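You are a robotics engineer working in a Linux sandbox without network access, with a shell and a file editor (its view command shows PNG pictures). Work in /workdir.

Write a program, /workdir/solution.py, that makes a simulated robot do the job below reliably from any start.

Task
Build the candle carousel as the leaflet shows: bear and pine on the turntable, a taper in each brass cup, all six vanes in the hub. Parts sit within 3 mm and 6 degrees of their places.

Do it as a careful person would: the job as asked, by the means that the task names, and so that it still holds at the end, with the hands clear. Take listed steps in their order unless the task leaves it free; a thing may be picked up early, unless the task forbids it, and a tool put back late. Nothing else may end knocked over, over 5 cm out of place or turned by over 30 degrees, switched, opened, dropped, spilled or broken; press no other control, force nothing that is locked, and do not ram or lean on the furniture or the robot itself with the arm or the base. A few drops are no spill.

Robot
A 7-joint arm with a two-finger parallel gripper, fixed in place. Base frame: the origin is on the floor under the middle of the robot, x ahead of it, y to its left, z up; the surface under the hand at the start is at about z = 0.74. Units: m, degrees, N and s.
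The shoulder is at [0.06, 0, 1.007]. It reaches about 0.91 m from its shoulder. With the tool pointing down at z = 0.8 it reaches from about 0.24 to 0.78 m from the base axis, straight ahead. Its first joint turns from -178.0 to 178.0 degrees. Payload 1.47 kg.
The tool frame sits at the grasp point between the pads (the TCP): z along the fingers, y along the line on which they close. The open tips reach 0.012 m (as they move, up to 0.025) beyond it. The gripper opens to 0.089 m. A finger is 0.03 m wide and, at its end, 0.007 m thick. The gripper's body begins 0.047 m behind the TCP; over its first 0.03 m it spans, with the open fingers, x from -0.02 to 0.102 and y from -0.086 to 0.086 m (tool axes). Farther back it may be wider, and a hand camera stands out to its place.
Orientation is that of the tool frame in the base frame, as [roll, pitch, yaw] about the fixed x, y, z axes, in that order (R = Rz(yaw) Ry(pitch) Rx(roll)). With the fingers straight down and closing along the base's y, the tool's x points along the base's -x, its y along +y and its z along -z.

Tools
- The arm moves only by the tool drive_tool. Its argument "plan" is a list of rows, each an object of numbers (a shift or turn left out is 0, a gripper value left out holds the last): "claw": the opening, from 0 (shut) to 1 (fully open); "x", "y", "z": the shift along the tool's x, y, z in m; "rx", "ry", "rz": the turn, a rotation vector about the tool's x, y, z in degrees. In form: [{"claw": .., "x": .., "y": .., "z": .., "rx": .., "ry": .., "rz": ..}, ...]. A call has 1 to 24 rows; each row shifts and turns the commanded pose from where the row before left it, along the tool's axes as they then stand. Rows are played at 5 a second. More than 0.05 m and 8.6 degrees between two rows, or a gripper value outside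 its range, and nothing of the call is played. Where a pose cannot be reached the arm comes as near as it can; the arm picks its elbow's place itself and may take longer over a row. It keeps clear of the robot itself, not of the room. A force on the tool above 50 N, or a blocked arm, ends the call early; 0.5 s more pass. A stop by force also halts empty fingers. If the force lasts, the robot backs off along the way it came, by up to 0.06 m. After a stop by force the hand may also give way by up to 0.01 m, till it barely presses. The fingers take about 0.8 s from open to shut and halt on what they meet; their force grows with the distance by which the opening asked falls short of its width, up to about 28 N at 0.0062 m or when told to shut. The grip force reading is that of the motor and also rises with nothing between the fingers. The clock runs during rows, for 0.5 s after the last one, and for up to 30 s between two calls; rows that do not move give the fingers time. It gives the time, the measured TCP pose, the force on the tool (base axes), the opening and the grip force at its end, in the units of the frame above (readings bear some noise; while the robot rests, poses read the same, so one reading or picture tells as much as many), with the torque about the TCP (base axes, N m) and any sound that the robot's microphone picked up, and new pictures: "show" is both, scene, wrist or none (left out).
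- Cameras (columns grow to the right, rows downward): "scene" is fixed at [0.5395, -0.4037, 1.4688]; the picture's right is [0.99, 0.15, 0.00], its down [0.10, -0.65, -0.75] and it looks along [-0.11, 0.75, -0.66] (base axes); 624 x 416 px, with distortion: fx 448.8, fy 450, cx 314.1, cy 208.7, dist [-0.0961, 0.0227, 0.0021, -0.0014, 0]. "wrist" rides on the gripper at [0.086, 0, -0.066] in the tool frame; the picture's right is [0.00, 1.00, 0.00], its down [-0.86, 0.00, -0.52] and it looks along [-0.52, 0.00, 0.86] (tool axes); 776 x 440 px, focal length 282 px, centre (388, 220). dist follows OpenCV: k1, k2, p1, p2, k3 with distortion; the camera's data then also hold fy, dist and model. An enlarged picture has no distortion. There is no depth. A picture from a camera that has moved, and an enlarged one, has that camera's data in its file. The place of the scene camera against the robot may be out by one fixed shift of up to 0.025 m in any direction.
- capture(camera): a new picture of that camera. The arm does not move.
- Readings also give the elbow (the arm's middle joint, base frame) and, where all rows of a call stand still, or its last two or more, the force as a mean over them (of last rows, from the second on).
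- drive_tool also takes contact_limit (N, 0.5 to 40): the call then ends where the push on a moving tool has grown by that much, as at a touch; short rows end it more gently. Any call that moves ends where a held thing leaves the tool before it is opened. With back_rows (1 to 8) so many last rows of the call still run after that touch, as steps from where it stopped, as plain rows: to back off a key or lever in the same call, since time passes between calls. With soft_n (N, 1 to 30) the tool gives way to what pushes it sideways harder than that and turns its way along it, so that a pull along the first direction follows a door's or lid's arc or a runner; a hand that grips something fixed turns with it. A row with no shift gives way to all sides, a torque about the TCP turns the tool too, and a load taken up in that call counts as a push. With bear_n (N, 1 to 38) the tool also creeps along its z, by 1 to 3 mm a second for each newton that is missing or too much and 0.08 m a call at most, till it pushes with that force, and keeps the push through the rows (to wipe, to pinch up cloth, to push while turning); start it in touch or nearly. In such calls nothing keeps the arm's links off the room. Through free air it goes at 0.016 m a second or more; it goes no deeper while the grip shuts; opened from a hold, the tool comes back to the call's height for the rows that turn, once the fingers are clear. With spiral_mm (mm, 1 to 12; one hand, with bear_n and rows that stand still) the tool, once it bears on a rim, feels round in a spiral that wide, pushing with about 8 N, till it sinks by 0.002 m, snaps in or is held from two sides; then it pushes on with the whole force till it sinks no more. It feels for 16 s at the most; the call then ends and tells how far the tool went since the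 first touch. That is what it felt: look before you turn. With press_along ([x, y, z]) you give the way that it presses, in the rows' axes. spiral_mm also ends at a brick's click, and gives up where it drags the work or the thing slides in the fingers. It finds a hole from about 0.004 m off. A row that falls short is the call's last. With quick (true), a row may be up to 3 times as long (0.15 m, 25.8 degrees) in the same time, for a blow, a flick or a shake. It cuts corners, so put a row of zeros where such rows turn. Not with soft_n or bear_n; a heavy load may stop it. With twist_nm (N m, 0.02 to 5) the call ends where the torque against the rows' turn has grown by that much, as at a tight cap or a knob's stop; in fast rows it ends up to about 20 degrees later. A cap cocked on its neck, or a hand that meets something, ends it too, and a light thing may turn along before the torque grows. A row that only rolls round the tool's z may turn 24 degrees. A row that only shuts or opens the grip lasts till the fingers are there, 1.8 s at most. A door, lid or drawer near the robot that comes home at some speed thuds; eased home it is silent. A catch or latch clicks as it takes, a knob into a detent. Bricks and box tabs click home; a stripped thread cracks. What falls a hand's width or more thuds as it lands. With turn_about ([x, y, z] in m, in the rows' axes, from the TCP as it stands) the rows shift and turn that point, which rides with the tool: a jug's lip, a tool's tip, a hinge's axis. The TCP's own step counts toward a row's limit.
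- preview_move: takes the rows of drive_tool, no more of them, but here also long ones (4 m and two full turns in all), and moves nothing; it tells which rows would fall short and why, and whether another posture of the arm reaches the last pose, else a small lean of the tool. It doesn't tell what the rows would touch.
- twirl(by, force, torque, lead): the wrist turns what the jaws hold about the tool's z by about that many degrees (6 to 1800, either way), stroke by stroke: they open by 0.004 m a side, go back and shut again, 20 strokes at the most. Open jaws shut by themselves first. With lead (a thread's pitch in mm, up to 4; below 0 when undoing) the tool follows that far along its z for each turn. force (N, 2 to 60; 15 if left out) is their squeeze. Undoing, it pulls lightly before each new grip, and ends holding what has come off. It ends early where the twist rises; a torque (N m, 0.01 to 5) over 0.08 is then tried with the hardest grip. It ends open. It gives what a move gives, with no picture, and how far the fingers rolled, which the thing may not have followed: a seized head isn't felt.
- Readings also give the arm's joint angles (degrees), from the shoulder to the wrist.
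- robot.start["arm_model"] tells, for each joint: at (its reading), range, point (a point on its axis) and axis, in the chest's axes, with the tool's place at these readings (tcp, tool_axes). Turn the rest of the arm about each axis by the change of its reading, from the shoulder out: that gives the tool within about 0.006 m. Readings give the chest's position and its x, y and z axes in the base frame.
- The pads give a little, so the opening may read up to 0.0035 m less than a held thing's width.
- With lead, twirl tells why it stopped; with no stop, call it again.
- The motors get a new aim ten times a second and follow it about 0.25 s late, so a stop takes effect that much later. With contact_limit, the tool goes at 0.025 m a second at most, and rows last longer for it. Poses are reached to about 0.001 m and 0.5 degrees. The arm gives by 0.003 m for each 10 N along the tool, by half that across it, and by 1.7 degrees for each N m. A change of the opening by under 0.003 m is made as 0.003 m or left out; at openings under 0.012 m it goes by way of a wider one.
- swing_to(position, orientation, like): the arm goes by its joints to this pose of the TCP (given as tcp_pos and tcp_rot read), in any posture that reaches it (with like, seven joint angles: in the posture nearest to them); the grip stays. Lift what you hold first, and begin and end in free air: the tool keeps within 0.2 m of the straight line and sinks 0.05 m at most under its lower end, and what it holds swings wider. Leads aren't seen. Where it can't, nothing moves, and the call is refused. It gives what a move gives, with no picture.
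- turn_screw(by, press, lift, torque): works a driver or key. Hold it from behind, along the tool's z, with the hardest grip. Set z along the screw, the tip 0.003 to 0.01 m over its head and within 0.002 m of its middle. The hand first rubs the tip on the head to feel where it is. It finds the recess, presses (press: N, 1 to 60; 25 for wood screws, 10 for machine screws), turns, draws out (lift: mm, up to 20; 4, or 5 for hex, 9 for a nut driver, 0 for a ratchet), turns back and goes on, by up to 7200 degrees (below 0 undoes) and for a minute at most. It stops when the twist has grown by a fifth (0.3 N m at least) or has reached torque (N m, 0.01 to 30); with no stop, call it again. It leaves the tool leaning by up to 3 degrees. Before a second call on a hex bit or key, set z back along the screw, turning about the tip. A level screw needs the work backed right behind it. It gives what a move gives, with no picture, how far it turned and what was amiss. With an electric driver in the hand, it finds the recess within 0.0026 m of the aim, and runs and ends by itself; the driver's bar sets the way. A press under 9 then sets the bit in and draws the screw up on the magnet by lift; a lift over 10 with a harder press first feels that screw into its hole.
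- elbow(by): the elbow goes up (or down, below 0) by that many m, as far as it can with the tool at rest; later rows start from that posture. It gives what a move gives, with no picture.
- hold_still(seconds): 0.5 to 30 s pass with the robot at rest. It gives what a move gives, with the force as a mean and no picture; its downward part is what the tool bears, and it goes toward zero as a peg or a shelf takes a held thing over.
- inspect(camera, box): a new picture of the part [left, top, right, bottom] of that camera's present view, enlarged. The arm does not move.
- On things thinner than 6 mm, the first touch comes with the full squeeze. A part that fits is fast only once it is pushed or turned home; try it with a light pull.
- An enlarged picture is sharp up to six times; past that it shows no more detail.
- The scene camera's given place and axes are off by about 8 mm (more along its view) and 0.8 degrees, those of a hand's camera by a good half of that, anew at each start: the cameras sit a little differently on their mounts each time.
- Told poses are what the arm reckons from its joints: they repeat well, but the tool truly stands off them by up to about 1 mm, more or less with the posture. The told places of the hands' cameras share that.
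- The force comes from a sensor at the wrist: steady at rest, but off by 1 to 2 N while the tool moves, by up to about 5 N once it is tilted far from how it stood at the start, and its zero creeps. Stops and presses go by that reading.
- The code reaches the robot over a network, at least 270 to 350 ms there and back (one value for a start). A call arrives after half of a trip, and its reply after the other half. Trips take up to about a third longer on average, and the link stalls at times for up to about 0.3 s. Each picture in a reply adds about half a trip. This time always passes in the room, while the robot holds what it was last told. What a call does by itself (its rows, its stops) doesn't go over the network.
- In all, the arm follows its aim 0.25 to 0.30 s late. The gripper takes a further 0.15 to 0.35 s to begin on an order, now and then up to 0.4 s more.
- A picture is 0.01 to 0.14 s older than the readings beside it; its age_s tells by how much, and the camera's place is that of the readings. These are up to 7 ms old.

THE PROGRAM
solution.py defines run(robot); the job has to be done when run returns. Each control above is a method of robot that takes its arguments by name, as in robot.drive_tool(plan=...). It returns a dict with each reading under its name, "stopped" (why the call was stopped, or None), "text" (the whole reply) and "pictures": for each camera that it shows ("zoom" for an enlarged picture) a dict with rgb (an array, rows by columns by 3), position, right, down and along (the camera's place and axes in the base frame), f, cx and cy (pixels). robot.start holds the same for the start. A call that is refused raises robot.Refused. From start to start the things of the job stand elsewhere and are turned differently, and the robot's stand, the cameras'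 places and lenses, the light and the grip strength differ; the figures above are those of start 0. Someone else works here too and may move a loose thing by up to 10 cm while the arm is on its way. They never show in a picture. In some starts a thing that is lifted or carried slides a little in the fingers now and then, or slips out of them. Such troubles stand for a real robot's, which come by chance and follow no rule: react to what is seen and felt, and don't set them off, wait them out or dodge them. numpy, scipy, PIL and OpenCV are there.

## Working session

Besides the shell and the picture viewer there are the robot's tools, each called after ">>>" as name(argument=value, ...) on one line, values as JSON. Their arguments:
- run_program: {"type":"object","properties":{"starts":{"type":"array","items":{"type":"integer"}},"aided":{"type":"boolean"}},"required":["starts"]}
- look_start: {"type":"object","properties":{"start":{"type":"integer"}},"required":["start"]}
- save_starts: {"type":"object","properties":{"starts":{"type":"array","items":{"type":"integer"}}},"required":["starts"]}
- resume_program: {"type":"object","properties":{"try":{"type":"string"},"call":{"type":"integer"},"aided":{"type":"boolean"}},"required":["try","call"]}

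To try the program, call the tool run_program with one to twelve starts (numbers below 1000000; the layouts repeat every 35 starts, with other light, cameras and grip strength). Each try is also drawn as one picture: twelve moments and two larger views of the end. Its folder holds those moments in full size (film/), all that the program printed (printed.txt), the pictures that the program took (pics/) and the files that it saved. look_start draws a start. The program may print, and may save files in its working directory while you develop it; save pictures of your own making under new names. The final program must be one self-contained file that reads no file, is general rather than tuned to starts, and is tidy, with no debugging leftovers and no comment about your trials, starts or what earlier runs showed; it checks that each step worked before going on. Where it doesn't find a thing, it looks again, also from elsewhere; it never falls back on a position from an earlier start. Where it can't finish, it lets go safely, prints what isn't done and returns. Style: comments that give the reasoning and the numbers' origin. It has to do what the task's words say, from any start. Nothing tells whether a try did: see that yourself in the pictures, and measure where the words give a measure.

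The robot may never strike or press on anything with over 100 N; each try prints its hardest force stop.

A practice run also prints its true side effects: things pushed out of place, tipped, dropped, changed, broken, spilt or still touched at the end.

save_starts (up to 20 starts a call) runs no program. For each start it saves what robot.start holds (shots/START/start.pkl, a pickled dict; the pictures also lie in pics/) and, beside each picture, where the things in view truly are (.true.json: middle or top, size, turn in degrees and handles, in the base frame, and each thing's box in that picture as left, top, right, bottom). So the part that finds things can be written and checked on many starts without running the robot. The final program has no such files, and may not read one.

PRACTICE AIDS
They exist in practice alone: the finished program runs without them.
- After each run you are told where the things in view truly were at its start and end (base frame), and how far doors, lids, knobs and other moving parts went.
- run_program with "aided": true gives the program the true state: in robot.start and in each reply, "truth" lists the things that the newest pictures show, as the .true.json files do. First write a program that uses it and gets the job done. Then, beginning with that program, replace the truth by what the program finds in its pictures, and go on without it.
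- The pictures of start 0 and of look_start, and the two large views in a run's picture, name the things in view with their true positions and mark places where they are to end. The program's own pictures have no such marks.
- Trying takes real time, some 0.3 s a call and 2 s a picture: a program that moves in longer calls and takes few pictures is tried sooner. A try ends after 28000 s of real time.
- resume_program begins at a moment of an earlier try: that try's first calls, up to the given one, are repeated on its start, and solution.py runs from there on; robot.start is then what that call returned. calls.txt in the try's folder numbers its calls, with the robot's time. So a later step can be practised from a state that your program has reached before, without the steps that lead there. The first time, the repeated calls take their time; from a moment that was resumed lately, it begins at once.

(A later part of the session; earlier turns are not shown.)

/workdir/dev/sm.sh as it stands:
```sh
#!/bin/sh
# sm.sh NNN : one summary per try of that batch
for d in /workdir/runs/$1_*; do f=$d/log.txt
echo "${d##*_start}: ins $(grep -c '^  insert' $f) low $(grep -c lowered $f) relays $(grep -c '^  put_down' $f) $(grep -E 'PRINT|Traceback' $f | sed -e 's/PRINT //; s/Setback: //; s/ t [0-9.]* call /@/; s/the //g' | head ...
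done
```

>>> run_program(starts=[386,435,439,440,441,444,446,448,449,450,452,453], aided=false)

```text
start 386: the program ran to its end; ended at 1009 s after 545 calls; force stops 0; side effects: none; picture: runs/032_start386/film.png
truly, at the start (base frame, m): carousel base middle [0.392, 0.321, 0.779], turned -41.0 degrees; carousel turntable middle [0.061, 0.612, 0.815], turned 46.0 degrees; fretwork bear middle [0.254, 0.652, 0.762], turned 26.0 degrees; fretwork pine middle [0.109, 0.723, 0.774], turned -123.0 degrees; beeswax taper middle [0.603, -0.023, 0.788], turned -59.0 degrees; beeswax taper middle [0.65, 0.005, 0.788], turned -59.0 degrees; beeswax taper middle [0.697, 0.034, 0.788], turned -59.0 degrees; vane hub middle [0.621, 0.343, 0.749], turned 137.0 degrees; carousel vane middle [0.132, 0.457, 0.747], turned 153.0 degrees; carousel vane middle [0.346, 0.573, 0.747], turned -35.0 degrees; carousel vane middle [0.277, 0.508, 0.763], turned 134.0 degrees; carousel vane middle [0.507, 0.086, 0.763], turned -53.0 degrees; carousel vane middle [0.559, 0.125, 0.763], turned -53.0 degrees; carousel vane middle [0.612, 0.163, 0.763], turned -53.0 degrees; vane holder middle [0.258, 0.434, 0.752], turned 134.0 degrees
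truly, at the end (base frame, m): carousel base middle [0.392, 0.321, 0.779], turned -42.0 degrees; carousel turntable middle [0.392, 0.32, 0.843], turned -47.0 degrees; fretwork bear middle [0.417, 0.289, 0.796], turned -138.0 degrees; fretwork pine middle [0.365, 0.349, 0.808], turned 44.0 degrees; beeswax taper middle [0.421, 0.232, 0.807], turned -43.0 degrees; beeswax taper middle [0.454, 0.391, 0.807], turned 49.0 degrees; beeswax taper middle [0.3, 0.34, 0.807], turned 75.0 degrees; vane hub middle [0.392, 0.32, 0.912], turned -102.0 degrees; carousel vane middle [0.445, 0.272, 0.921], turned -42.0 degrees; carousel vane middle [0.407, 0.389, 0.921], turned 78.0 degrees; carousel vane middle [0.377, 0.251, 0.921], turned -102.0 degrees; carousel vane middle [0.324, 0.299, 0.921], turned -162.0 degrees; carousel vane middle [0.34, 0.368, 0.921], turned 138.0 degrees; carousel vane middle [0.46, 0.341, 0.921], turned 18.0 degrees; vane holder middle [0.259, 0.435, 0.752], turned 134.0 degrees; vane holder middle [0.535, 0.156, 0.752], turned -53.0 degrees
The carousel is built.

start 435: the program ran to its end; ended at 1073 s after 562 calls; force stops 0; side effects: none; picture: runs/032_start435/film.png
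truly, at the start (base frame, m): carousel base middle [0.306, 0.286, 0.779], turned -45.0 degrees; carousel turntable middle [-0.059, 0.616, 0.815], turned -58.0 degrees; fretwork bear middle [0.283, 0.536, 0.762], turned 66.0 degrees; fretwork pine middle [0.352, 0.456, 0.774], turned 42.0 degrees; beeswax taper middle [0.604, -0.016, 0.788], turned -73.0 degrees; beeswax taper middle [0.657, 0.0, 0.788], turned -73.0 degrees; beeswax taper middle [0.709, 0.016, 0.788], turned -73.0 degrees; vane hub middle [0.533, 0.052, 0.749], turned -44.0 degrees; carousel vane middle [0.142, 0.585, 0.747], turned -166.0 degrees; carousel vane middle [0.214, 0.744, 0.747], turned 115.0 degrees; carousel vane middle [0.224, 0.492, 0.763], turned 131.0 degrees; carousel vane middle [0.397, 0.079, 0.763], turned -50.0 degrees; carousel vane middle [0.692, 0.308, 0.747], turned 49.0 degrees; carousel vane middle [0.518, 0.316, 0.747], turned 127.0 degrees; vane holder middle [0.422, 0.151, 0.752], turned -50.0 degrees; candle block middle [0.657, 0.0, 0.751], turned 17.0 degrees
truly, at the end (base frame, m): carousel base middle [0.306, 0.286, 0.779], turned -45.0 degrees; carousel turntable middle [0.306, 0.285, 0.843], turned -42.0 degrees; fretwork bear middle [0.333, 0.256, 0.796], turned -133.0 degrees; fretwork pine middle [0.277, 0.312, 0.808], turned 48.0 degrees; beeswax taper middle [0.373, 0.351, 0.807], turned 93.0 degrees; beeswax taper middle [0.215, 0.31, 0.807], turned 1.0 degrees; beeswax taper middle [0.33, 0.194, 0.807], turned 122.0 degrees; vane hub middle [0.306, 0.285, 0.912], turned 79.0 degrees; carousel vane middle [0.319, 0.355, 0.921], turned 79.0 degrees; carousel vane middle [0.292, 0.216, 0.921], turned -101.0 degrees; carousel vane middle [0.373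, 0.308, 0.921], turned 19.0 degrees; carousel vane middle [0.252, 0.332, 0.921], turned 139.0 degrees; carousel vane middle [0.238, 0.263, 0.921], turned -161.0 degrees; carousel vane middle [0.359, 0.239, 0.921], turned -41.0 degrees; vane holder middle [0.421, 0.151, 0.752], turned -50.0 degrees; vane holder middle [0.202, 0.419, 0.752], turned 131.0 degrees
The carousel is built.

start 439: the program ran to its end; ended at 291 s after 152 calls; force stops 0; side effects: none; picture: runs/032_start439/film.png
truly, at the start (base frame, m): carousel base middle [0.403, 0.34, 0.779], turned -130.0 degrees; carousel turntable middle [0.015, 0.627, 0.815], turned 32.0 degrees; fretwork bear middle [0.353, 0.548, 0.762], turned -135.0 degrees; fretwork pine middle [0.137, 0.677, 0.774], turned -95.0 degrees; beeswax taper middle [0.629, -0.04, 0.788], turned -48.0 degrees; beeswax taper middle [0.669, -0.003, 0.788], turned -48.0 degrees; beeswax taper middle [0.71, 0.034, 0.788], turned -48.0 degrees; vane hub middle [0.557, 0.045, 0.749], turned 175.0 degrees; carousel vane middle [0.158, 0.403, 0.763], turned 142.0 degrees; carousel vane middle [0.197, 0.454, 0.763], turned 142.0 degrees; carousel vane middle [0.079, 0.515, 0.747], turned 43.0 degrees; carousel vane middle [0.806, -0.015, 0.747], turned 42.0 degrees; carousel vane middle [0.632, 0.181, 0.747], turned -152.0 degrees; carousel vane middle [0.749, 0.205, 0.747], turned 51.0 degrees; vane holder middle [0.499, 0.173, 0.752], turned -45.0 degrees; candle block middle [0.669, -0.003, 0.751], turned 42.0 degrees
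truly, at the end (base frame, m): carousel base middle [0.403, 0.34, 0.779], turned -130.0 degrees; carousel turntable middle [0.402, 0.34, 0.843], turned 136.0 degrees; fretwork bear middle [0.377, 0.369, 0.796], turned 44.0 degrees; fretwork pine middle [0.43, 0.312, 0.808], turned -133.0 degrees; beeswax taper middle [0.629, -0.04, 0.788], turned -48.0 degrees; beeswax taper middle [0.669, -0.003, 0.788], turned -48.0 degrees; beeswax taper middle [0.71, 0.034, 0.788], turned -48.0 degrees; vane hub middle [0.557, 0.045, 0.749], turned 175.0 degrees; carousel vane middle [0.158, 0.403, 0.763], turned 142.0 degrees; carousel vane middle [0.197, 0.454, 0.763], turned 142.0 degrees; carousel vane middle [0.079, 0.515, 0.747], turned 43.0 degrees; carousel vane middle [0.806, -0.015, 0.747], turned 42.0 degrees; carousel vane middle [0.632, 0.181, 0.747], turned -152.0 degrees; carousel vane middle [0.749, 0.205, 0.747], turned 51.0 degrees; vane holder middle [0.499, 0.173, 0.752], turned -45.0 degrees; vane holder middle [0.229, 0.43, 0.752], turned 142.0 degrees
Not built in: taper, hub, vane.

start 440: the program ran to its end; ended at 1214 s after 608 calls; force stops 0; side effects: none; picture: runs/032_start440/film.png
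truly, at the start (base frame, m): carousel base middle [0.375, -0.06, 0.779], turned -91.0 degrees; carousel turntable middle [0.429, 0.375, 0.815], turned 40.0 degrees; fretwork bear middle [0.651, 0.173, 0.762], turned -135.0 degrees; fretwork pine middle [0.597, -0.006, 0.774], turned -99.0 degrees; beeswax taper middle [0.357, -0.469, 0.788], turned -100.0 degrees; beeswax taper middle [0.411, -0.478, 0.788], turned -100.0 degrees; beeswax taper middle [0.465, -0.488, 0.788], turned -100.0 degrees; vane hub middle [0.371, -0.389, 0.749], turned -88.0 degrees; carousel vane middle [0.296, 0.168, 0.763], turned 92.0 degrees; carousel vane middle [0.378, 0.209, 0.747], turned 16.0 degrees; carousel vane middle [0.542, 0.13, 0.747], turned 177.0 degrees; carousel vane middle [0.31, -0.27, 0.763], turned -90.0 degrees; carousel vane middle [0.553, -0.36, 0.747], turned -105.0 degrees; carousel vane middle [0.416, -0.301, 0.747], turned -14.0 degrees; vane holder middle [0.375, -0.231, 0.752], turned -90.0 degrees; candle block middle [0.411, -0.478, 0.751], turned -10.0 degrees
truly, at the end (base frame, m): carousel base middle [0.439, -0.052, 0.779], turned -90.0 degrees; carousel turntable middle [0.439, -0.052, 0.843], turned 83.0 degrees; fretwork bear middle [0.448, -0.013, 0.796], turned -6.0 degrees; fretwork pine middle [0.435, -0.092, 0.808], turned 173.0 degrees; beeswax taper middle [0.533, -0.053, 0.807], turned 89.0 degrees; beeswax taper middle [0.392, -0.133, 0.807], turned -71.0 degrees; beeswax taper middle [0.392, 0.03, 0.807], turned 21.0 degrees; vane hub middle [0.439, -0.053, 0.912], turned -157.0 degrees; carousel vane middle [0.43, -0.123, 0.921], turned -97.0 degrees; carousel vane middle [0.374, -0.081, 0.921], turned -157.0 degrees; carousel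 vane middle [0.447, 0.018, 0.921], turned 83.0 degrees; carousel vane middle [0.496, -0.095, 0.921], turned -37.0 degrees; carousel vane middle [0.382, -0.01, 0.921], turned 143.0 degrees; carousel vane middle [0.504, -0.025, 0.921], turned 23.0 degrees; carousel leaflet middle [0.751, -0.107, 0.873], turned -83.0 degrees; vane holder middle [0.362, 0.13, 0.752], turned 92.0 degrees
The carousel is built.

start 441: the program ran to its end; ended at 1066 s after 535 calls; force stops 0; side effects: none; picture: runs/032_start441/film.png
truly, at the start (base frame, m): carousel base middle [0.335, 0.348, 0.779], turned -44.0 degrees; carousel turntable middle [-0.009, 0.578, 0.815], turned 21.0 degrees; fretwork bear middle [0.202, 0.673, 0.762], turned -140.0 degrees; fretwork pine middle [0.156, 0.77, 0.774], turned 10.0 degrees; beeswax taper middle [0.589, 0.013, 0.788], turned -42.0 degrees; beeswax taper middle [0.626, 0.054, 0.788], turned -42.0 degrees; beeswax taper middle [0.663, 0.094, 0.788], turned -42.0 degrees; vane hub middle [0.728, 0.252, 0.749], turned 6.0 degrees; carousel vane middle [0.115, 0.473, 0.763], turned 131.0 degrees; carousel vane middle [0.299, 0.597, 0.747], turned -63.0 degrees; carousel vane middle [0.212, 0.559, 0.763], turned 131.0 degrees; carousel vane middle [0.511, 0.103, 0.747], turned 152.0 degrees; carousel vane middle [0.588, 0.335, 0.747], turned -19.0 degrees; carousel vane middle [0.535, -0.018, 0.747], turned -51.0 degrees; vane holder middle [0.19, 0.486, 0.752], turned 131.0 degrees; vane holder middle [0.463, 0.208, 0.752], turned -45.0 degrees
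truly, at the end (base frame, m): carousel base middle [0.335, 0.348, 0.779], turned -44.0 degrees; carousel turntable middle [0.336, 0.348, 0.843], turned -38.0 degrees; fretwork bear middle [0.307, 0.374, 0.796], turned 51.0 degrees; fretwork pine middle [0.367, 0.324, 0.808], turned 52.0 degrees; beeswax taper middle [0.244, 0.37, 0.807], turned 125.0 degrees; beeswax taper middle [0.362, 0.258, 0.807], turned 94.0 degrees; beeswax taper middle [0.4, 0.416, 0.807], turned 91.0 degrees; vane hub middle [0.335, 0.348, 0.912], turned 23.0 degrees; carousel vane middle [0.392, 0.305, 0.921], turned -37.0 degrees; carousel vane middle [0.279, 0.39, 0.921], turned 143.0 degrees; carousel vane middle [0.27, 0.32, 0.921], turned -157.0 degrees; carousel vane middle [0.401, 0.376, 0.921], turned 23.0 degrees; carousel vane middle [0.327, 0.277, 0.921], turned -97.0 degrees; carousel vane middle [0.344, 0.418, 0.921], turned 83.0 degrees; vane holder middle [0.463, 0.208, 0.752], turned -45.0 degrees; carousel leaflet middle [0.605, 0.562, 0.873], turned -44.0 degrees
The carousel is built.

start 444: the program ran to its end; ended at 1086 s after 585 calls; force stops 0; side effects: none; picture: runs/032_start444/film.png
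truly, at the start (base frame, m): carousel base middle [0.42, 0.28, 0.779], turned 50.0 degrees; carousel turntable middle [0.086, 0.54, 0.815], turned 159.0 degrees; fretwork bear middle [0.253, 0.67, 0.762], turned -76.0 degrees; fretwork pine middle [0.228, 0.584, 0.774], turned -109.0 degrees; beeswax taper middle [0.724, -0.025, 0.788], turned -62.0 degrees; beeswax taper middle [0.772, 0.001, 0.788], turned -62.0 degrees; beeswax taper middle [0.821, 0.027, 0.788], turned -62.0 degrees; vane hub middle [0.772, -0.157, 0.749], turned 75.0 degrees; carousel vane middle [0.178, 0.374, 0.763], turned 134.0 degrees; carousel vane middle [0.225, 0.419, 0.763], turned 134.0 degrees; carousel vane middle [0.356, 0.501, 0.747], turned -29.0 degrees; carousel vane middle [0.633, 0.072, 0.763], turned -7.0 degrees; carousel vane middle [0.641, 0.136, 0.763], turned -7.0 degrees; carousel vane middle [0.711, 0.27, 0.747], turned -71.0 degrees; vane holder middle [0.253, 0.39, 0.752], turned 134.0 degrees
truly, at the end (base frame, m): carousel base middle [0.42, 0.279, 0.779], turned 50.0 degrees; carousel turntable middle [0.42, 0.279, 0.843], turned -51.0 degrees; fretwork bear middle [0.398, 0.312, 0.796], turned 38.0 degrees; fretwork pine middle [0.445, 0.249, 0.808], turned -141.0 degrees; beeswax taper middle [0.404, 0.186, 0.807], turned -71.0 degrees; beeswax taper middle [0.348, 0.339, 0.807], turned 140.0 degrees; beeswax taper middle [0.508, 0.312, 0.807], turned 168.0 degrees; vane hub middle [0.42, 0.279, 0.912], turned 126.0 degrees; carousel vane middle [0.448, 0.344, 0.921], turned 66.0 degrees; carousel vane middle [0.462, 0.222, 0.921], turned -54.0 degrees; carousel vane middle [0.378, 0.337, 0.921], turned 126.0 degrees; carousel vane middle [0.392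, 0.214, 0.921], turned -114.0 degrees; carousel vane middle [0.349, 0.272, 0.921], turned -174.0 degrees; carousel vane middle [0.491, 0.287, 0.921], turned 6.0 degrees; vane holder middle [0.602, 0.141, 0.752], turned -8.0 degrees; vane holder middle [0.252, 0.39, 0.752], turned 134.0 degrees
The carousel is built.

start 446: the program ran to its end; ended at 1101 s after 567 calls; force stops 0; side effects: none; picture: runs/032_start446/film.png
truly, at the start (base frame, m): carousel base middle [0.463, 0.247, 0.779], turned -44.0 degrees; carousel turntable middle [0.087, 0.591, 0.815], turned 145.0 degrees; fretwork bear middle [0.24, 0.563, 0.762], turned 173.0 degrees; fretwork pine middle [0.348, 0.645, 0.774], turned 103.0 degrees; beeswax taper middle [0.793, -0.095, 0.788], turned -28.0 degrees; beeswax taper middle [0.818, -0.047, 0.788], turned -28.0 degrees; beeswax taper middle [0.844, 0.002, 0.788], turned -28.0 degrees; vane hub middle [0.687, 0.22, 0.749], turned 32.0 degrees; carousel vane middle [0.188, 0.435, 0.747], turned -126.0 degrees; carousel vane middle [0.419, 0.498, 0.747], turned -38.0 degrees; carousel vane middle [0.318, 0.444, 0.763], turned 133.0 degrees; carousel vane middle [0.66, -0.056, 0.747], turned -142.0 degrees; carousel vane middle [0.558, 0.026, 0.747], turned 11.0 degrees; carousel vane middle [0.64, 0.11, 0.763], turned -51.0 degrees; vane holder middle [0.298, 0.371, 0.752], turned 133.0 degrees; vane holder middle [0.564, 0.1, 0.752], turned -51.0 degrees
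truly, at the end (base frame, m): carousel base middle [0.463, 0.247, 0.779], turned -44.0 degrees; carousel turntable middle [0.463, 0.247, 0.843], turned -57.0 degrees; fretwork bear middle [0.481, 0.212, 0.796], turned -148.0 degrees; fretwork pine middle [0.442, 0.28, 0.808], turned -147.0 degrees; beeswax taper middle [0.49, 0.156, 0.807], turned 140.0 degrees; beeswax taper middle [0.528, 0.315, 0.807], turned 169.0 degrees; beeswax taper middle [0.372, 0.269, 0.807], turned -131.0 degrees; vane hub middle [0.463, 0.246, 0.912], turned -1.0 degrees; carousel vane middle [0.534, 0.244, 0.921], turned -1.0 degrees; carousel vane middle [0.497, 0.184, 0.921], turned -61.0 degrees; carousel vane middle [0.426, 0.186, 0.921], turned -121.0 degrees; carousel vane middle [0.5, 0.307, 0.921], turned 59.0 degrees; carousel vane middle [0.392, 0.248, 0.921], turned 179.0 degrees; carousel vane middle [0.429, 0.309, 0.921], turned 119.0 degrees; vane holder middle [0.298, 0.371, 0.752], turned 133.0 degrees
The carousel is built.

start 448: the program ran to its end; ended at 1130 s after 590 calls; force stops 1, the hardest at 50 N; side effects: none; picture: runs/032_start448/film.png
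truly, at the start (base frame, m): carousel base middle [0.309, 0.305, 0.779], turned -49.0 degrees; carousel turntable middle [0.009, 0.604, 0.815], turned -138.0 degrees; fretwork bear middle [0.279, 0.701, 0.762], turned 56.0 degrees; fretwork pine middle [0.173, 0.748, 0.774], turned -20.0 degrees; beeswax taper middle [0.531, -0.047, 0.788], turned -50.0 degrees; beeswax taper middle [0.573, -0.011, 0.788], turned -50.0 degrees; beeswax taper middle [0.615, 0.024, 0.788], turned -50.0 degrees; vane hub middle [0.737, 0.153, 0.749], turned -55.0 degrees; carousel vane middle [0.096, 0.415, 0.749], turned 38.0 degrees; carousel vane middle [0.222, 0.604, 0.747], turned -1.0 degrees; carousel vane middle [0.191, 0.502, 0.763], turned 135.0 degrees; carousel vane middle [0.446, 0.045, 0.747], turned 88.0 degrees; carousel vane middle [0.619, 0.162, 0.747], turned -116.0 degrees; carousel vane middle [0.348, 0.519, 0.747], turned 127.0 degrees; vane holder middle [0.173, 0.428, 0.752], turned 135.0 degrees
truly, at the end (base frame, m): carousel base middle [0.309, 0.305, 0.779], turned -49.0 degrees; carousel turntable middle [0.309, 0.305, 0.843], turned 143.0 degrees; fretwork bear middle [0.338, 0.279, 0.796], turned -129.0 degrees; fretwork pine middle [0.278, 0.329, 0.808], turned 52.0 degrees; beeswax taper middle [0.381, 0.367, 0.807], turned -102.0 degrees; beeswax taper middle [0.221, 0.337, 0.807], turned -159.0 degrees; beeswax taper middle [0.328, 0.213, 0.807], turned -38.0 degrees; vane hub middle [0.309, 0.305, 0.912], turned -101.0 degrees; carousel vane middle [0.296, 0.235, 0.921], turned -101.0 degrees; carousel vane middle [0.363, 0.259, 0.921], turned -41.0 degrees; carousel vane middle [0.256, 0.351, 0.921], turned 139.0 degrees; carousel vane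 middle [0.242, 0.282, 0.921], turned -161.0 degrees; carousel vane middle [0.376, 0.329, 0.921], turned 19.0 degrees; carousel vane middle [0.323, 0.375, 0.921], turned 79.0 degrees; vane holder middle [0.173, 0.429, 0.752], turned 135.0 degrees; vane holder middle [0.428, 0.173, 0.752], turned -45.0 degrees
The carousel is built.

start 449: the program ran to its end; ended at 1012 s after 554 calls; force stops 0; side effects: none; picture: runs/032_start449/film.png
truly, at the start (base frame, m): carousel base middle [0.304, 0.39, 0.779], turned -44.0 degrees; carousel turntable middle [0.008, 0.711, 0.815], turned 140.0 degrees; fretwork bear middle [0.173, 0.81, 0.762], turned 157.0 degrees; fretwork pine middle [0.269, 0.683, 0.774], turned 22.0 degrees; beeswax taper middle [0.546, 0.033, 0.788], turned -44.0 degrees; beeswax taper middle [0.584, 0.073, 0.788], turned -44.0 degrees; beeswax taper middle [0.622, 0.112, 0.788], turned -44.0 degrees; vane hub middle [0.701, 0.024, 0.749], turned -115.0 degrees; carousel vane middle [0.055, 0.48, 0.763], turned 137.0 degrees; carousel vane middle [0.099, 0.527, 0.763], turned 137.0 degrees; carousel vane middle [0.203, 0.627, 0.747], turned 122.0 degrees; carousel vane middle [0.575, 0.377, 0.747], turned -135.0 degrees; carousel vane middle [0.451, 0.117, 0.747], turned 117.0 degrees; carousel vane middle [0.645, 0.263, 0.747], turned 19.0 degrees; vane holder middle [0.128, 0.5, 0.752], turned 137.0 degrees; vane holder middle [0.428, 0.244, 0.752], turned -45.0 degrees
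truly, at the end (base frame, m): carousel base middle [0.304, 0.39, 0.779], turned -44.0 degrees; carousel turntable middle [0.305, 0.39, 0.843], turned -32.0 degrees; fretwork bear middle [0.336, 0.366, 0.796], turned -122.0 degrees; fretwork pine middle [0.271, 0.411, 0.808], turned -123.0 degrees; beeswax taper middle [0.33, 0.301, 0.807], turned 121.0 degrees; beeswax taper middle [0.37, 0.458, 0.807], turned 154.0 degrees; beeswax taper middle [0.213, 0.414, 0.807], turned 94.0 degrees; vane hub middle [0.305, 0.39, 0.912], turned -32.0 degrees; carousel vane middle [0.245, 0.428, 0.921], turned 148.0 degrees; carousel vane middle [0.365, 0.352, 0.921], turned -32.0 degrees; carousel vane middle [0.242, 0.357, 0.921], turned -152.0 degrees; carousel vane middle [0.368, 0.423, 0.921], turned 28.0 degrees; carousel vane middle [0.308, 0.461, 0.921], turned 88.0 degrees; carousel vane middle [0.302, 0.319, 0.921], turned -92.0 degrees; vane holder middle [0.128, 0.499, 0.752], turned 137.0 degrees; vane holder middle [0.428, 0.244, 0.752], turned -45.0 degrees
The carousel is built.

start 450: the program ran to its end; ended at 1260 s after 626 calls; force stops 0; side effects: none; picture: runs/032_start450/film.png
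truly, at the start (base frame, m): carousel base middle [0.393, 0.039, 0.779], turned -87.0 degrees; carousel turntable middle [0.338, 0.476, 0.815], turned -114.0 degrees; fretwork bear middle [0.5, 0.563, 0.762], turned 109.0 degrees; fretwork pine middle [0.515, 0.427, 0.774], turned 72.0 degrees; beeswax taper middle [0.404, -0.389, 0.788], turned -89.0 degrees; beeswax taper middle [0.459, -0.388, 0.788], turned -89.0 degrees; beeswax taper middle [0.514, -0.387, 0.788], turned -89.0 degrees; vane hub middle [0.564, -0.303, 0.749], turned 161.0 degrees; carousel vane middle [0.553, 0.235, 0.747], turned -156.0 degrees; carousel vane middle [0.353, 0.273, 0.763], turned 101.0 degrees; carousel vane middle [0.63, 0.339, 0.747], turned 165.0 degrees; carousel vane middle [0.575, -0.17, 0.747], turned -125.0 degrees; carousel vane middle [0.306, -0.219, 0.753], turned 120.0 degrees; carousel vane middle [0.565, -0.028, 0.747], turned 87.0 degrees; vane holder middle [0.36, 0.234, 0.752], turned 101.0 degrees; vane holder middle [0.371, -0.159, 0.752], turned -99.0 degrees
truly, at the end (base frame, m): carousel base middle [0.393, 0.039, 0.779], turned -87.0 degrees; carousel turntable middle [0.393, 0.039, 0.843], turned 96.0 degrees; fretwork bear middle [0.394, 0.0, 0.796], turned -174.0 degrees; fretwork pine middle [0.389, 0.079, 0.808], turned -174.0 degrees; beeswax taper middle [0.351, -0.045, 0.807], turned -58.0 degrees; beeswax taper middle [0.341, 0.117, 0.807], turned -27.0 degrees; beeswax taper middle [0.487, 0.044, 0.807], turned 4.0 degrees; vane hub middle [0.393, 0.039, 0.912], turned -81.0 degrees; carousel vane middle [0.459, 0.014, 0.921], turned -21.0 degrees; carousel vane middle [0.382, 0.11, 0.921], turned 99.0 degrees; carousel vane middle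 [0.338, -0.005, 0.921], turned -141.0 degrees; carousel vane middle [0.404, -0.031, 0.921], turned -81.0 degrees; carousel vane middle [0.327, 0.065, 0.921], turned 159.0 degrees; carousel vane middle [0.448, 0.084, 0.921], turned 39.0 degrees; vane holder middle [0.36, 0.234, 0.752], turned 101.0 degrees
The carousel is built.

start 452: the program ran to its end; ended at 1181 s after 561 calls; force stops 0; side effects: none; picture: runs/032_start452/film.png
truly, at the start (base frame, m): carousel base middle [0.401, 0.327, 0.779], turned -42.0 degrees; carousel turntable middle [0.068, 0.69, 0.815], turned -145.0 degrees; fretwork bear middle [0.126, 0.417, 0.762], turned 120.0 degrees; fretwork pine middle [0.326, 0.69, 0.774], turned 91.0 degrees; beeswax taper middle [0.652, -0.04, 0.788], turned -47.0 degrees; beeswax taper middle [0.692, -0.003, 0.788], turned -47.0 degrees; beeswax taper middle [0.733, 0.035, 0.788], turned -47.0 degrees; vane hub middle [0.687, 0.161, 0.749], turned -159.0 degrees; carousel vane middle [0.381, 0.629, 0.747], turned 54.0 degrees; carousel vane middle [0.517, 0.455, 0.747], turned -44.0 degrees; carousel vane middle [0.197, 0.504, 0.747], turned -107.0 degrees; carousel vane middle [0.56, 0.059, 0.747], turned -133.0 degrees; carousel vane middle [0.628, 0.294, 0.747], turned 17.0 degrees; carousel vane middle [0.528, 0.127, 0.748], turned -140.0 degrees; vane holder middle [0.499, 0.173, 0.752], turned -45.0 degrees; vane holder middle [0.244, 0.428, 0.752], turned 135.0 degrees
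truly, at the end (base frame, m): carousel base middle [0.401, 0.327, 0.779], turned -42.0 degrees; carousel turntable middle [0.401, 0.327, 0.843], turned 132.0 degrees; fretwork bear middle [0.377, 0.359, 0.796], turned 41.0 degrees; fretwork pine middle [0.427, 0.297, 0.808], turned -137.0 degrees; beeswax taper middle [0.308, 0.346, 0.807], turned -170.0 degrees; beeswax taper middle [0.43, 0.238, 0.807], turned 31.0 degrees; beeswax taper middle [0.464, 0.397, 0.807], turned -114.0 degrees; vane hub middle [0.401, 0.327, 0.912], turned 13.0 degrees; carousel vane middle [0.47, 0.343, 0.921], turned 13.0 degrees; carousel vane middle [0.449, 0.275, 0.921], turned -47.0 degrees; carousel vane middle [0.332, 0.311, 0.921], turned -167.0 degrees; carousel vane middle [0.38, 0.259, 0.921], turned -107.0 degrees; carousel vane middle [0.421, 0.395, 0.921], turned 73.0 degrees; carousel vane middle [0.352, 0.379, 0.921], turned 133.0 degrees; vane holder middle [0.244, 0.428, 0.752], turned 135.0 degrees; vane holder middle [0.499, 0.173, 0.752], turned -45.0 degrees
The carousel is built.

start 453: the program ran to its end; ended at 1069 s after 555 calls; force stops 0; side effects: none; picture: runs/032_start453/film.png
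truly, at the start (base frame, m): carousel base middle [0.451, 0.228, 0.779], turned 134.0 degrees; carousel turntable middle [0.103, 0.61, 0.815], turned 164.0 degrees; fretwork bear middle [0.237, 0.568, 0.762], turned -29.0 degrees; fretwork pine middle [0.476, 0.435, 0.774], turned -86.0 degrees; beeswax taper middle [0.707, -0.117, 0.788], turned -58.0 degrees; beeswax taper middle [0.754, -0.089, 0.788], turned -58.0 degrees; beeswax taper middle [0.801, -0.06, 0.788], turned -58.0 degrees; vane hub middle [0.691, -0.008, 0.749], turned 130.0 degrees; carousel vane middle [0.13, 0.391, 0.747], turned 93.0 degrees; carousel vane middle [0.324, 0.434, 0.748], turned 41.0 degrees; carousel vane middle [0.395, 0.575, 0.747], turned 153.0 degrees; carousel vane middle [0.553, 0.012, 0.763], turned -42.0 degrees; carousel vane middle [0.72, 0.219, 0.747], turned 120.0 degrees; carousel vane middle [0.767, 0.119, 0.747], turned 52.0 degrees; vane holder middle [0.567, 0.087, 0.752], turned -42.0 degrees; candle block middle [0.754, -0.089, 0.751], turned 32.0 degrees
truly, at the end (base frame, m): carousel base middle [0.451, 0.228, 0.779], turned 134.0 degrees; carousel turntable middle [0.451, 0.227, 0.843], turned 112.0 degrees; fretwork bear middle [0.462, 0.19, 0.796], turned -162.0 degrees; fretwork pine middle [0.437, 0.264, 0.808], turned 24.0 degrees; beeswax taper middle [0.542, 0.201, 0.807], turned 74.0 degrees; beeswax taper middle [0.43, 0.32, 0.807], turned 107.0 degrees; beeswax taper middle [0.383, 0.164, 0.807], turned -163.0 degrees; vane hub middle [0.452, 0.227, 0.912], turned -67.0 degrees; carousel vane middle [0.48, 0.162, 0.921], turned -67.0 degrees; carousel vane middle [0.494, 0.284, 0.921], turned 53.0 degrees; carousel vane middle [0.423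, 0.293, 0.921], turned 113.0 degrees; carousel vane middle [0.409, 0.17, 0.921], turned -127.0 degrees; carousel vane middle [0.522, 0.219, 0.921], turned -7.0 degrees; carousel vane middle [0.381, 0.236, 0.921], turned 173.0 degrees; vane holder middle [0.305, 0.35, 0.752], turned 140.0 degrees; vane holder middle [0.567, 0.087, 0.752], turned -42.0 degrees
The carousel is built.
```

```bash
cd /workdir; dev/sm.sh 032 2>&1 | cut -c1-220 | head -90
```

```text
386: ins 13 low 13 relays 1 The carousel is built.@545;
435: ins 13 low 13 relays 2 The carousel is built.@562;
439: ins 3 low 3 relays 0 there is no free way for arm.@152;there is no free way for arm.@152;there is no free way for arm.@152;there is no free way for arm.@152;there is no free way for arm.@152;there is no free way for
440: ins 13 low 13 relays 1 base did not stand still while camera was measured against it.@47;The carousel is built.@608;
441: ins 13 low 13 relays 1 The carousel is built.@535;
444: ins 13 low 13 relays 2 a turntable is no longer where it was.@49;The carousel is built.@585;
446: ins 13 low 13 relays 2 The carousel is built.@567;
448: ins 13 low 13 relays 3 The carousel is built.@590;
449: ins 13 low 13 relays 1 The carousel is built.@554;
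450: ins 13 low 13 relays 2 a turntable is no longer where it was.@76;The carousel is built.@626;
452: ins 13 low 13 relays 2 The carousel is built.@561;
453: ins 13 low 15 relays 1 The carousel is built.@555;
```

```bash
cd /workdir && grep -n "STEP\|PRINT\|SURVEY\|surveyed" runs/032_start439/log.txt | cut -c1-200 | head -70; tail -40 runs/032_start439/log.txt | cut -c1-220
```

```text
4:SURVEY t 6.0
58:  surveyed 33s missing [] strangers 0
59:STEP turntable t 100.6 call 44
114:STEP bear t 155.1 call 76
190:STEP pine t 227.3 call 120
248:PRINT Setback: there is no free way for the arm. t 290.3 call 152
249:PRINT Setback: there is no free way for the arm. t 290.3 call 152
250:PRINT Setback: there is no free way for the arm. t 290.3 call 152
251:PRINT Setback: there is no free way for the arm. t 290.3 call 152
252:PRINT Setback: there is no free way for the arm. t 290.3 call 152
253:PRINT Setback: there is no free way for the arm. t 290.3 call 152
254:PRINT Setback: there is no free way for the arm. t 290.3 call 152
255:PRINT Setback: there is no free way for the arm. t 290.3 call 152
256:PRINT Setback: there is no free way for the arm. t 290.3 call 152
257:PRINT Setback: there is no free way for the arm. t 290.3 call 152
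258:PRINT Setback: there is no free way for the arm. t 290.3 call 152
259:PRINT Setback: there is no free way for the arm. t 290.3 call 152
260:PRINT Setback: there is no free way for the arm. t 290.3 call 152
261:PRINT Setback: there is no free way for the arm. t 290.3 call 152
262:PRINT Setback: there is no free way for the arm. t 290.3 call 152
263:PRINT Setback: there is no free way for the arm. t 290.3 call 152
264:PRINT Setback: there is no free way for the arm. t 290.3 call 152
265:PRINT Setback: there is no free way for the arm. t 290.3 call 152
266:PRINT Setback: there is no free way for the arm. t 290.3 call 152
267:PRINT Not built in: taper, hub, vane. t 290.3 call 152
      #143 drive t275.3 n22 [0.4328, 0.2848, 0.8863] [180.0, -39.9, 46.9] w0.0081 F[-0.2, 0.2, -0.9] q[124, -17, -75, 151, 62, -16, -70] ''
      #144 inspect [164, 182, 503, 374]
    hold pine s0.22 seen0.05 vs expected [-0.0, 0.0, 0.0] [0.0, 0.0, 0.0]  
    refit turntable s0.73 seen1.1/2 moved [0.2 0.1 0.1] 0.1deg misfit 0.8mm 0.2deg  0.1s
      #145 drive t280.0 n12 [0.4208, 0.298, 0.8371] [-180.0, -39.9, 47.4] w0.0081 F[-0.3, 0.2, -0.9] q[149, -31, -99, 153, 48, -32, -64] ''
      #146 inspect [109, 157, 551, 408]
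    hold pine s0.20 seen0.05 vs expected [0.0, 0.0, -0.0] [0.0, 0.0, -0.0]  
    refit turntable s0.66 seen1.6/3 moved [0.2 0.2 0.3] 0.8deg misfit 1.1mm 0.1deg  0.1s
  insert
      #147 drive t282.4 n4 [0.419, 0.299, 0.8287] [-179.9, -40.0, 46.3] w0.0081 F[-0.6, 0.2, -0.8] q[152, -34, -102, 152, 48, -36, -64] ''
      #148 drive t283.7 n2 [0.4191, 0.299, 0.8288] [-179.9, -40.0, 46.3] w0.0081 F[-0.4, 0.2, -0.9] q[152, -34, -102, 152, 48, -36, -64] ''
    settled [-0.   0.3  0.3] 0.2deg
      #149 drive t286.4 n9 [0.4184, 0.2984, 0.8198] [-179.9, -40.0, 46.3] w0.0081 F[-0.4, 0.0, 0.0] q[153, -36, -104, 153, 46, -38, -64] ''
  lowered: touched True short [-0.8  0.1  2. ]
      #150 drive t288.1 n2 [0.4184, 0.2984, 0.8198] [-179.9, -40.0, 46.2] w0.016 F[-0.4, 0.2, -0.8] q[153, -36, -104, 153, 46, -38, -64] ''
      #151 drive t290.3 n7 [0.3984, 0.2775, 0.8743] [-179.9, -39.9, 46.3] w0.016 F[-0.5, 0.0, -0.9] q[124, -23, -72, 157, 60, -24, -67] ''
      #152 inspect [257, 161, 515, 308]
    refit turntable s0.76 seen0.6/1 moved [-0.9  0.1 -0.1] 0.9deg misfit 0.5mm 0.2deg  0.0s
    refit pine s0.70 seen0.6/1 moved [ 0.1 -0.4 -0.3] 0.6deg misfit 0.5mm 0.6deg  0.0s
  study pine [429.7, 309.9, 773.9] [-0.1, 0.5, 46.3]
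PRINT Setback: there is no free way for the arm. t 290.3 call 152
PRINT Setback: there is no free way for the arm. t 290.3 call 152
PRINT Setback: there is no free way for the arm. t 290.3 call 152
PRINT Setback: there is no free way for the arm. t 290.3 call 152
PRINT Setback: there is no free way for the arm. t 290.3 call 152
PRINT Setback: there is no free way for the arm. t 290.3 call 152
PRINT Setback: there is no free way for the arm. t 290.3 call 152
PRINT Setback: there is no free way for the arm. t 290.3 call 152
PRINT Setback: there is no free way for the arm. t 290.3 call 152
PRINT Setback: there is no free way for the arm. t 290.3 call 152
PRINT Setback: there is no free way for the arm. t 290.3 call 152
PRINT Setback: there is no free way for the arm. t 290.3 call 152
PRINT Setback: there is no free way for the arm. t 290.3 call 152
PRINT Setback: there is no free way for the arm. t 290.3 call 152
PRINT Setback: there is no free way for the arm. t 290.3 call 152
PRINT Setback: there is no free way for the arm. t 290.3 call 152
PRINT Setback: there is no free way for the arm. t 290.3 call 152
PRINT Setback: there is no free way for the arm. t 290.3 call 152
PRINT Setback: there is no free way for the arm. t 290.3 call 152
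PRINT Not built in: taper, hub, vane. t 290.3 call 152
```

```bash
cd /workdir && sed -n 1,330p src/70_planning.py
```

```text
# ---------------------------------------------------------------------------
# Grasps, and room for the hand
# ---------------------------------------------------------------------------

GAP = 4 * MM        # between an open pad and the part: the looks are good to about 1 mm
STANDOFF = 45 * MM  # how far the hand stands back from a grasp, along its fingers
DETOUR = 8          # the cost of putting a part down and taking it anew; a roomy plan costs 1 or 2
# Added to the hand's boxes when planning; the fingers are measured closely, the body roughly.
PADDING = MM * np.array([0, 0.5, 1.5, 2, 2, 2, 5, 6, 6, 6, 10])[:, None, None] * [[-1], [1]]

# tool is the tool's pose in the part's frame, and hold the same once the pads have shut; a grasp
# that is not firm only serves to move a part to where it can be taken better.
Grasp = collections.namedtuple("Grasp", "tool hold width cost firm")
DOWNWARD = rot("x", 180)
FLANKS = {BEAR: (-2, 0, 33), PINE: (0, 0, 34)}  # the middle of each figure's flat sides (mm)


def padded_boxes(opening):
    boxes = hand_boxes(opening)
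    return np.where(boxes == 0, 0, boxes + PADDING)


def pinches(centre, frames, width, pitches, depths, sides=(0,), cost=0.0, firm=True):
    """Grasps that close along each frame's y on a point of the part (mm).

    The fingers come along the frame's z, pitched about y. depths tell how far their tips go
    past the point, the best first, and sides how far it lies off the middle of the pads.
    """
    for frame, pitch, depth, side in itertools.product(frames, pitches, depths, sides):
        tool = (shift(*np.array(centre) * MM) @ frame @ rot("y", pitch)
                @ shift(side * MM, 0, depth * MM - fingertip(width * MM)))
        yield Grasp(tool, tool, width * MM, cost + 0.08 * (depths[0] - depth) + 0.04 * abs(side), firm)


def both_ways(frame=DOWNWARD):
    return [frame, frame @ rot("z", 180)]


def fan(*angles):
    return sorted({sign * angle for angle in angles for sign in (1, -1)}, key=abs)


def vane_grasps():
    rolls = fan(0, 8, 16, 24, 32, 44, 56, 66, 80, 90, 100, 120, 135, 150, 165) + [180]
    # With the peg towards the camera, it and its socket are seen as it goes in.
    for frame, cost in zip(both_ways(), (2.5, 0.0)):
        for roll, x in itertools.product(rolls, (20, 24, 14)):
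            # The pads turn the shank flat from 10 degrees off; beyond, it jams on its corners.
            width = np.abs(rot("x", roll)[1, 1:3]) @ (7.8, 12)
            askew = np.sqrt(abs(wrap(roll, 90)) / 4) + 1.5 * (abs(roll) > 45) + abs(20 - x) / 30
            for grasp in pinches((x, 0, 6), [rot("x", roll) @ frame], width, fan(0, 8, 16, 28, 42),
                                 (3.5, 2, 0.5), cost=cost + askew, firm=abs(roll) < 10):
                yield grasp._replace(hold=rolled(-roll * grasp.firm) @ grasp.tool)
    yield from pinches((0, 0, -7.5), both_ways(rot("z", 90)), 8, fan(0, 20, 40, 60), (5, 2),
                       (0, 7, -7), cost=3, firm=False)


def squared(tool, opening):
    """The hold on a vane's shank once the pads have shut. The opening tells whether they have turned
    it flat on its sides (7.8 mm) or on its top and bottom (11.7 mm)."""
    roll = wrap(np.degrees(np.arctan2(tool[2, 1], tool[1, 1])), 180)
    if opening < 8.5 * MM:
        return rolled(-roll) @ tool
    return rolled(np.copysign(90, roll) - roll) @ tool if opening < 12.2 * MM and abs(roll) > 50 else tool


def upright_grasps(kind):
    around, sides = [spin @ DOWNWARD for spin in spins(20, 360)], (0, 7, -7)
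    if kind is TURNTABLE:
        yield from pinches((0, 0, 143), around, 10, fan(0, 15, 30, 45), (6.5, 3), sides)
        yield from pinches((0, 0, 95), around, 18, fan(50, 65, 80), (10,), cost=1)
    elif kind in (BEAR, PINE):
        # At a far ring, little lies between too upright to clear the shaft and too flat to be reached.
        yield from pinches(FLANKS[kind], both_ways(), 8, fan(0, 15, 30, 33, 40, 50, 60), (10, 5),
                           fan(0, 7, 10))
        # Far out the fingers have to lean outward, whichever way the figure faces.
        yield from (grasp._replace(cost=grasp.cost + 6) for grasp in fallen_grasps(kind))
    elif kind is TAPER:
        yield from pinches((0, 0, 60), around, 18, fan(0, 15, 30, 45, 60), (10, 5))
    else:
        yield from pinches((0, 0, 10), around, 56.4, fan(0, 15, 30, 45, 55, 65), (7, 3), sides)


def fallen_grasps(kind):
    """Grasps about whose closing line a fallen part can be turned up again; a figure is taken by
    its widest points, or by its flanks if it stands on edge. So near the table, tilted pads can only
    use a corner."""
    around = [spin @ DOWNWARD for spin in spins(15, 360)]
    edgewise = both_ways(rot("z", 90) @ DOWNWARD)
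    centre, frames, width = {TURNTABLE: ((0, 0, 80), around, 18), TAPER: ((0, 0, 60), around, 18),
                             BEAR: ((3.7, 0, 29), edgewise, 45.6), PINE: ((0, 0, 18.5), edgewise, 38),
                             HUB: ((0, 0, 9), around, 56.4)}[kind]
    pitches = fan(*range(30, 181 if kind in (HUB, BEAR) else 106, 15))
    yield from pinches(centre, frames, width, pitches, (6, 2), (0, 10, -10), firm=kind is TAPER)
    if kind is TAPER:
        # It rolls till it meets something, which may leave only one of its ends free.
        for height in (12, 36, 70):
            yield from pinches((0, 0, height), around, 18, fan(70, 90, 110), (6, 2), (0, 10, -10), 1, False)
    if kind in (BEAR, PINE):
        yield from pinches(FLANKS[kind], both_ways(), 8, pitches, (8, 3), (0, 10, -10), firm=False)
        # Lying crosswise far out, it can only be fetched nearer, by the rim of its foot.
        rim = [frame for roll in fan(90) for frame in both_ways(rot("x", roll))]
        yield from pinches((0, 0, 5), rim, 10, fan(0, 15, 30, 45), (-6, -8), (0, 8, -8), 4, firm=False)


def opened(grasp):
    return grasp.width + 2 * GAP


def hover_over(tool):
    """Where the hand waits for a last look: back along its fingers, and above the part."""
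    return shift(z=0.02) @ tool @ shift(z=-STANDOFF)


def raised(rise, outward):
    """A shift up a part's way: straight for the 30 mm near its seat, and from there 25 mm outward,
    which keeps the hand off the turntable's shaft and collar."""
    return shift(*(rise * UP + outward * np.clip((rise - 0.03) / 2, 0, 0.025)))


@functools.lru_cache(None)
def grasps_of(kind, fallen=False):
    """The grasps in which the hand meets the part with its pads alone."""
    def blindness(grasp):
        """From 0 to 1 as the camera sees less than a fifth of the part's lowest 12 mm."""
        foot = some(kind.shape.cloud[kind.shape.cloud[:, 2] < kind.nose[2] + 12 * MM], 80)
        bodies = [(kind.shape, np.eye(4)), (hand_shape(round(grasp.width / MM)), grasp.tool)]
        return max(0, 1 - 5 * (~hidden(foot, (grasp.tool @ MOUNT)[:3, 3], bodies)).mean())

    def fits(grasp):
        points = apply(inv(grasp.tool), kind.shape.cloud)
        points = points[points[:, 2] < 0.03]
        return (box_clearance(hand_boxes(grasp.width + 2.4 * MM), points).min() > 0.6 * MM
                and box_clearance(padded_boxes(opened(grasp))[2:], points).min() > 2 * MM)
    grasps = vane_grasps() if kind is VANE else fallen_grasps(kind) if fallen else upright_grasps(kind)
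    return [grasp._replace(cost=grasp.cost + (4 * blindness(grasp) if grasp.firm else 0))
            for grasp in grasps if fits(grasp)]


def tightness(room):
    """The cost of having so little room; under 1 mm is too little."""
    return 6 * max(0, 1 - room / (6 * MM)) ** 2 if room >= MM else np.inf


def over_table(grasps, T):
    """For a part at T: the grasps that leave the hand room above the table, and what that costs."""
    lows = [apply(T @ grasp.tool, box_corners(padded_boxes(opened(grasp))))[..., 2].min() for grasp in grasps]
    return [(grasp, tightness(low - TABLE)) for grasp, low in zip(grasps, lows) if low - TABLE >= MM]


def landings(kind, grasp):
    """The best ways to set a part so held on a level surface: (cost, side, pose over the origin).

    Its usual side is best. To keep the hand off the surface, the part may be let go leaning
    so far that it still falls onto that side, or from up to 12 mm."""
    hand, ways = apply(grasp.tool, box_corners(padded_boxes(opened(grasp))).reshape(-1, 3)), []
    for (side, rest), angle in itertools.product(enumerate(kind.rests), range(0, kind.slack + 1, 9)):
        T = pose(turn(unit(np.cross((rest @ grasp.tool)[:3, 2], -UP)) * np.radians(angle))) @ rest
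        lowest, upward = (apply(T, kind.shape.corners)[:, 2].min(), (T @ grasp.tool)[2, 2])
        drop = max(0, lowest - apply(T, hand)[:, 2].min() + 3 * MM)
        if drop < 12 * MM:
            cost = 2 * DETOUR * kind.flips[side] + angle / 15 + drop / (3 * MM) + 2 * (1 + upward)
            ways.append((cost, side, shift(*-apply(T, kind.shape.centre)[:2], drop - lowest) @ T))
    return sorted(ways, key=lambda way: way[0])[:2]


class Space:
    """The room that the table and the things on it leave; never told as more than 40 mm.
    `swept` is the same less all that the hub's vanes may spin through."""

    def __init__(self, scene, *but, disc=()):
        clouds = [thing.cloud for thing in scene.things if thing not in but]
        self.cloud = np.vstack([*clouds, *disc, scene.strangers, [(0, 0, 0)]])
        self.tree = cKDTree(self.cloud)
        self.swept = Space(scene, *but, disc=scene.disc()) if not disc and scene.disc() else self

    def for_hand(self, tool, opening):
        boxes, room = padded_boxes(opening), 0.04
        points = (self.cloud - tool[:3, 3]) @ tool[:3, :3]
        points = points[(points[:, 2] < 0.07) & (np.abs(points[:, 1]) < 0.13)
                        & (np.abs(points[:, 0] - 0.03) < 0.13)]
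        # A thinned cloud narrows the search down to the points that can be the nearest.
        for stride, slack in ((16, 0.012), (1, 0)):
            if len(points):
                distance = box_clearance(boxes, points[::stride])
                room = min(room, distance.min())
                points = points[np.repeat(distance < room + slack + 0.02, stride)[:len(points)]]
        return min(room, apply(tool, box_corners(boxes))[..., 2].min() - TABLE)

    def for_points(self, points, radius=0.0):
        distance = self.tree.query(points, distance_upper_bound=radius + 0.04)[0].min()
        return min(distance - radius, points[:, 2].min() - radius - TABLE, 0.04)

    def for_grasp(self, tool, grasp, rise, outward):
        """The least room as the open hand comes or goes along its fingers, and as the shut one
        comes from above or goes up."""
        moves = [(tool @ shift(z=-back), opened(grasp)) for back in (0, 0.012, 0.027, STANDOFF)]
        moves += [(hover_over(tool), opened(grasp))]
        moves += [(raised(up, outward) @ tool, grasp.width) for up in np.arange(0, rise + 0.01, 0.018)]
        room = 1.0
        for T, opening in moves:
            room = min(room, self.for_hand(T, opening))
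            if room < 0:
                break
        return room

    def roofs(self, tool, grasp):
        """Whether anything may come to bar the straight way up from a grasp."""
        return any(self.swept.for_hand(shift(z=up) @ hover_over(tool), grasp.width) < 5 * MM
                   for up in (0, 0.06, 0.12))


# ---------------------------------------------------------------------------
# Choosing grasps, view points and ways
# ---------------------------------------------------------------------------

def posture_cost(joints, room):
    """Low for postures well within the joints' ranges, with elbow and forearm upright."""
    cost = 3 * np.clip(1 - room / 20, 0, 1) ** 2 + 0.3 * (joints[:, 2] ** 2 + joints[:, 4] ** 2)
    return np.where(room < 3, np.inf, cost)


def cheapest(costs, extra, patience):
    """The index for which costs + extra(index) is least, or None, and that sum. extra is never
    below 0 and takes long to work out, so the search ends once little is left to gain."""
    choice, least = None, np.inf
    for count, index in enumerate(np.argsort(costs)[:patience]):
        if costs[index] + count / 200 >= least:
            break
        total = costs[index] + extra(index)
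        if total < least:
            choice, least = index, total
    return choice, least


def lift_height(part):
    """Enough to draw a part out of whatever holds it, and to clear the low things around."""
    return 0.04 + part.kind.entry * (not part.standing)


# Where a part is to go: its pose, how far above that the way down has to be free, what the
# choice costs and, unless it is the bare table: the (parent, seat), the part's spin in the seat,
# and the direction away from the shaft.
Goal = collections.namedtuple("Goal", "pose rise cost home spin outward", defaults=(None, None, 0))
Plan = collections.namedtuple("Plan", "cost grasp goal")
NO_PLAN = Plan(np.inf, None, None)
# How far (m) the farthest point of hand or load moves for a radian of each joint.
SWEEP = np.array([0.75, 0.75, 0.5, 0.55, 0.3, 0.35, 0.15])


class Planner:
    def __init__(self, arm, scene):
        self.arm, self.chain, self.scene = arm, arm.chain, scene
        self.shunned = []  # tool poses at which something went wrong
        self.jams = []     # (place, direction) of pushes that were blocked

    @contextlib.contextmanager
    def attempt(self, tool):
        """If what is done at this tool pose meets a setback, later plans prefer other poses."""
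        try:
            yield
        except Setback:
            self.shunned.append(tool)
            raise

    def bearing(self, point):
        """Azimuth and distance of a point from the shoulder."""
        x, y = point[:2] - self.chain.shoulder[:2]
        return np.degrees(np.arctan2(y, x)), np.hypot(x, y)

    def postures(self, tools):
        """Joints and costs for tool poses; fingers that point up or into the table are out."""
        joints, costs = np.zeros((len(tools), 7)), np.full(len(tools), np.inf)
        worth = (tools[:, 2, 2] < -0.1) & (tools[:, 2, 3] > TABLE - 0.02)
        if worth.any():
            joints[worth], room = self.chain.inverse(tools[worth])
            costs[worth] = posture_cost(joints[worth], room) + 0.5 * (1 + tools[worth, 2, 2])
        for T in self.shunned:
            # Within 30 mm and 25 degrees; a turn's matrix has the trace 1 + 2 cos(angle).
            costs += 3 * ((np.linalg.norm(tools[:, :3, 3] - T[:3, 3], axis=1) < 0.03)
                          & ((tools[:, :3, :3] * T[:3, :3]).sum((1, 2)) > 2.81))
        return joints, costs

    def station_cost(self, space, tool, joints, grasp, rise, outward=0):
        """The cost of tight room around a grasp, and of the reach to the ends of its ways."""
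        # A part never sits in the fingers quite as planned; 1 mm of grace keeps its plan good.
        room = space.for_grasp(tool, grasp, rise, outward) + MM * bool(self.arm.load)
        if room < MM or space.for_points(self.chain.link_spheres(joints[None])[0], 0.06) < 0.01:
            return np.inf
        ends = [hover_over(tool)] + [raised(min(rise, up), outward) @ tool for up in (0.07, 0.11, 0.15)]
        costs = posture_cost(*self.chain.inverse(ends, joints))
        # Higher than 70 mm, the arm can go by its joints if it must.
        return tightness(room) + 0.5 * max(*costs[:2], min(costs.max(), 8)) + 10 * space.roofs(tool, grasp)

    def transfer(self, part, choices, most=None, held=False):
        """The best of these (grasp, goals) to take the part with, and its best goal; only the `most`
        that promise best are tried. For a part that is held, only the goal's side counts."""
        space, grasps = Space(self.scene, part), [grasp for grasp, _ in choices]
        costs, held = np.array([grasp.cost for grasp in grasps]), held or part is self.arm.load
        if grasps and not held:
            taking, cost = self.postures(part.pose @ np.array([grasp.tool for grasp in grasps]))
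            costs = costs + cost

        @functools.lru_cache(None)
        def take_cost(k):
            return 0 if held else self.station_cost(space, part.pose @ grasps[k].tool, taking[k],
                                                    grasps[k], lift_height(part))

        promise = costs + [min((goal.cost for goal in goals), default=np.inf) for _, goals in choices]
        tried = (k for k in np.argsort(promise)
                 if promise[k] < np.inf and not (most and take_cost(k) == np.inf))
        pairs = [(k, goal) for k in itertools.islice(tried, most) for goal in choices[k][1]]
        if not pairs:
            return NO_PLAN
        puts = np.array([goal.pose @ (grasps[k].hold if goal.home else grasps[k].tool) for k, goal in pairs])
        putting, cost = self.postures(puts)

        def extra(index):
            k, goal = pairs[index]
            if take_cost(k) == np.inf:
                return np.inf
            return take_cost(k) + self.station_cost(space, puts[index], putting[index], grasps[k],
                                                    goal.rise, goal.outward)

        index, cost = cheapest(cost + [costs[k] + goal.cost for k, goal in pairs], extra, 6000)
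        return NO_PLAN if index is None else Plan(cost, grasps[pairs[index][0]], pairs[index][1])

    def plan(self, part, to_seat=True):
```

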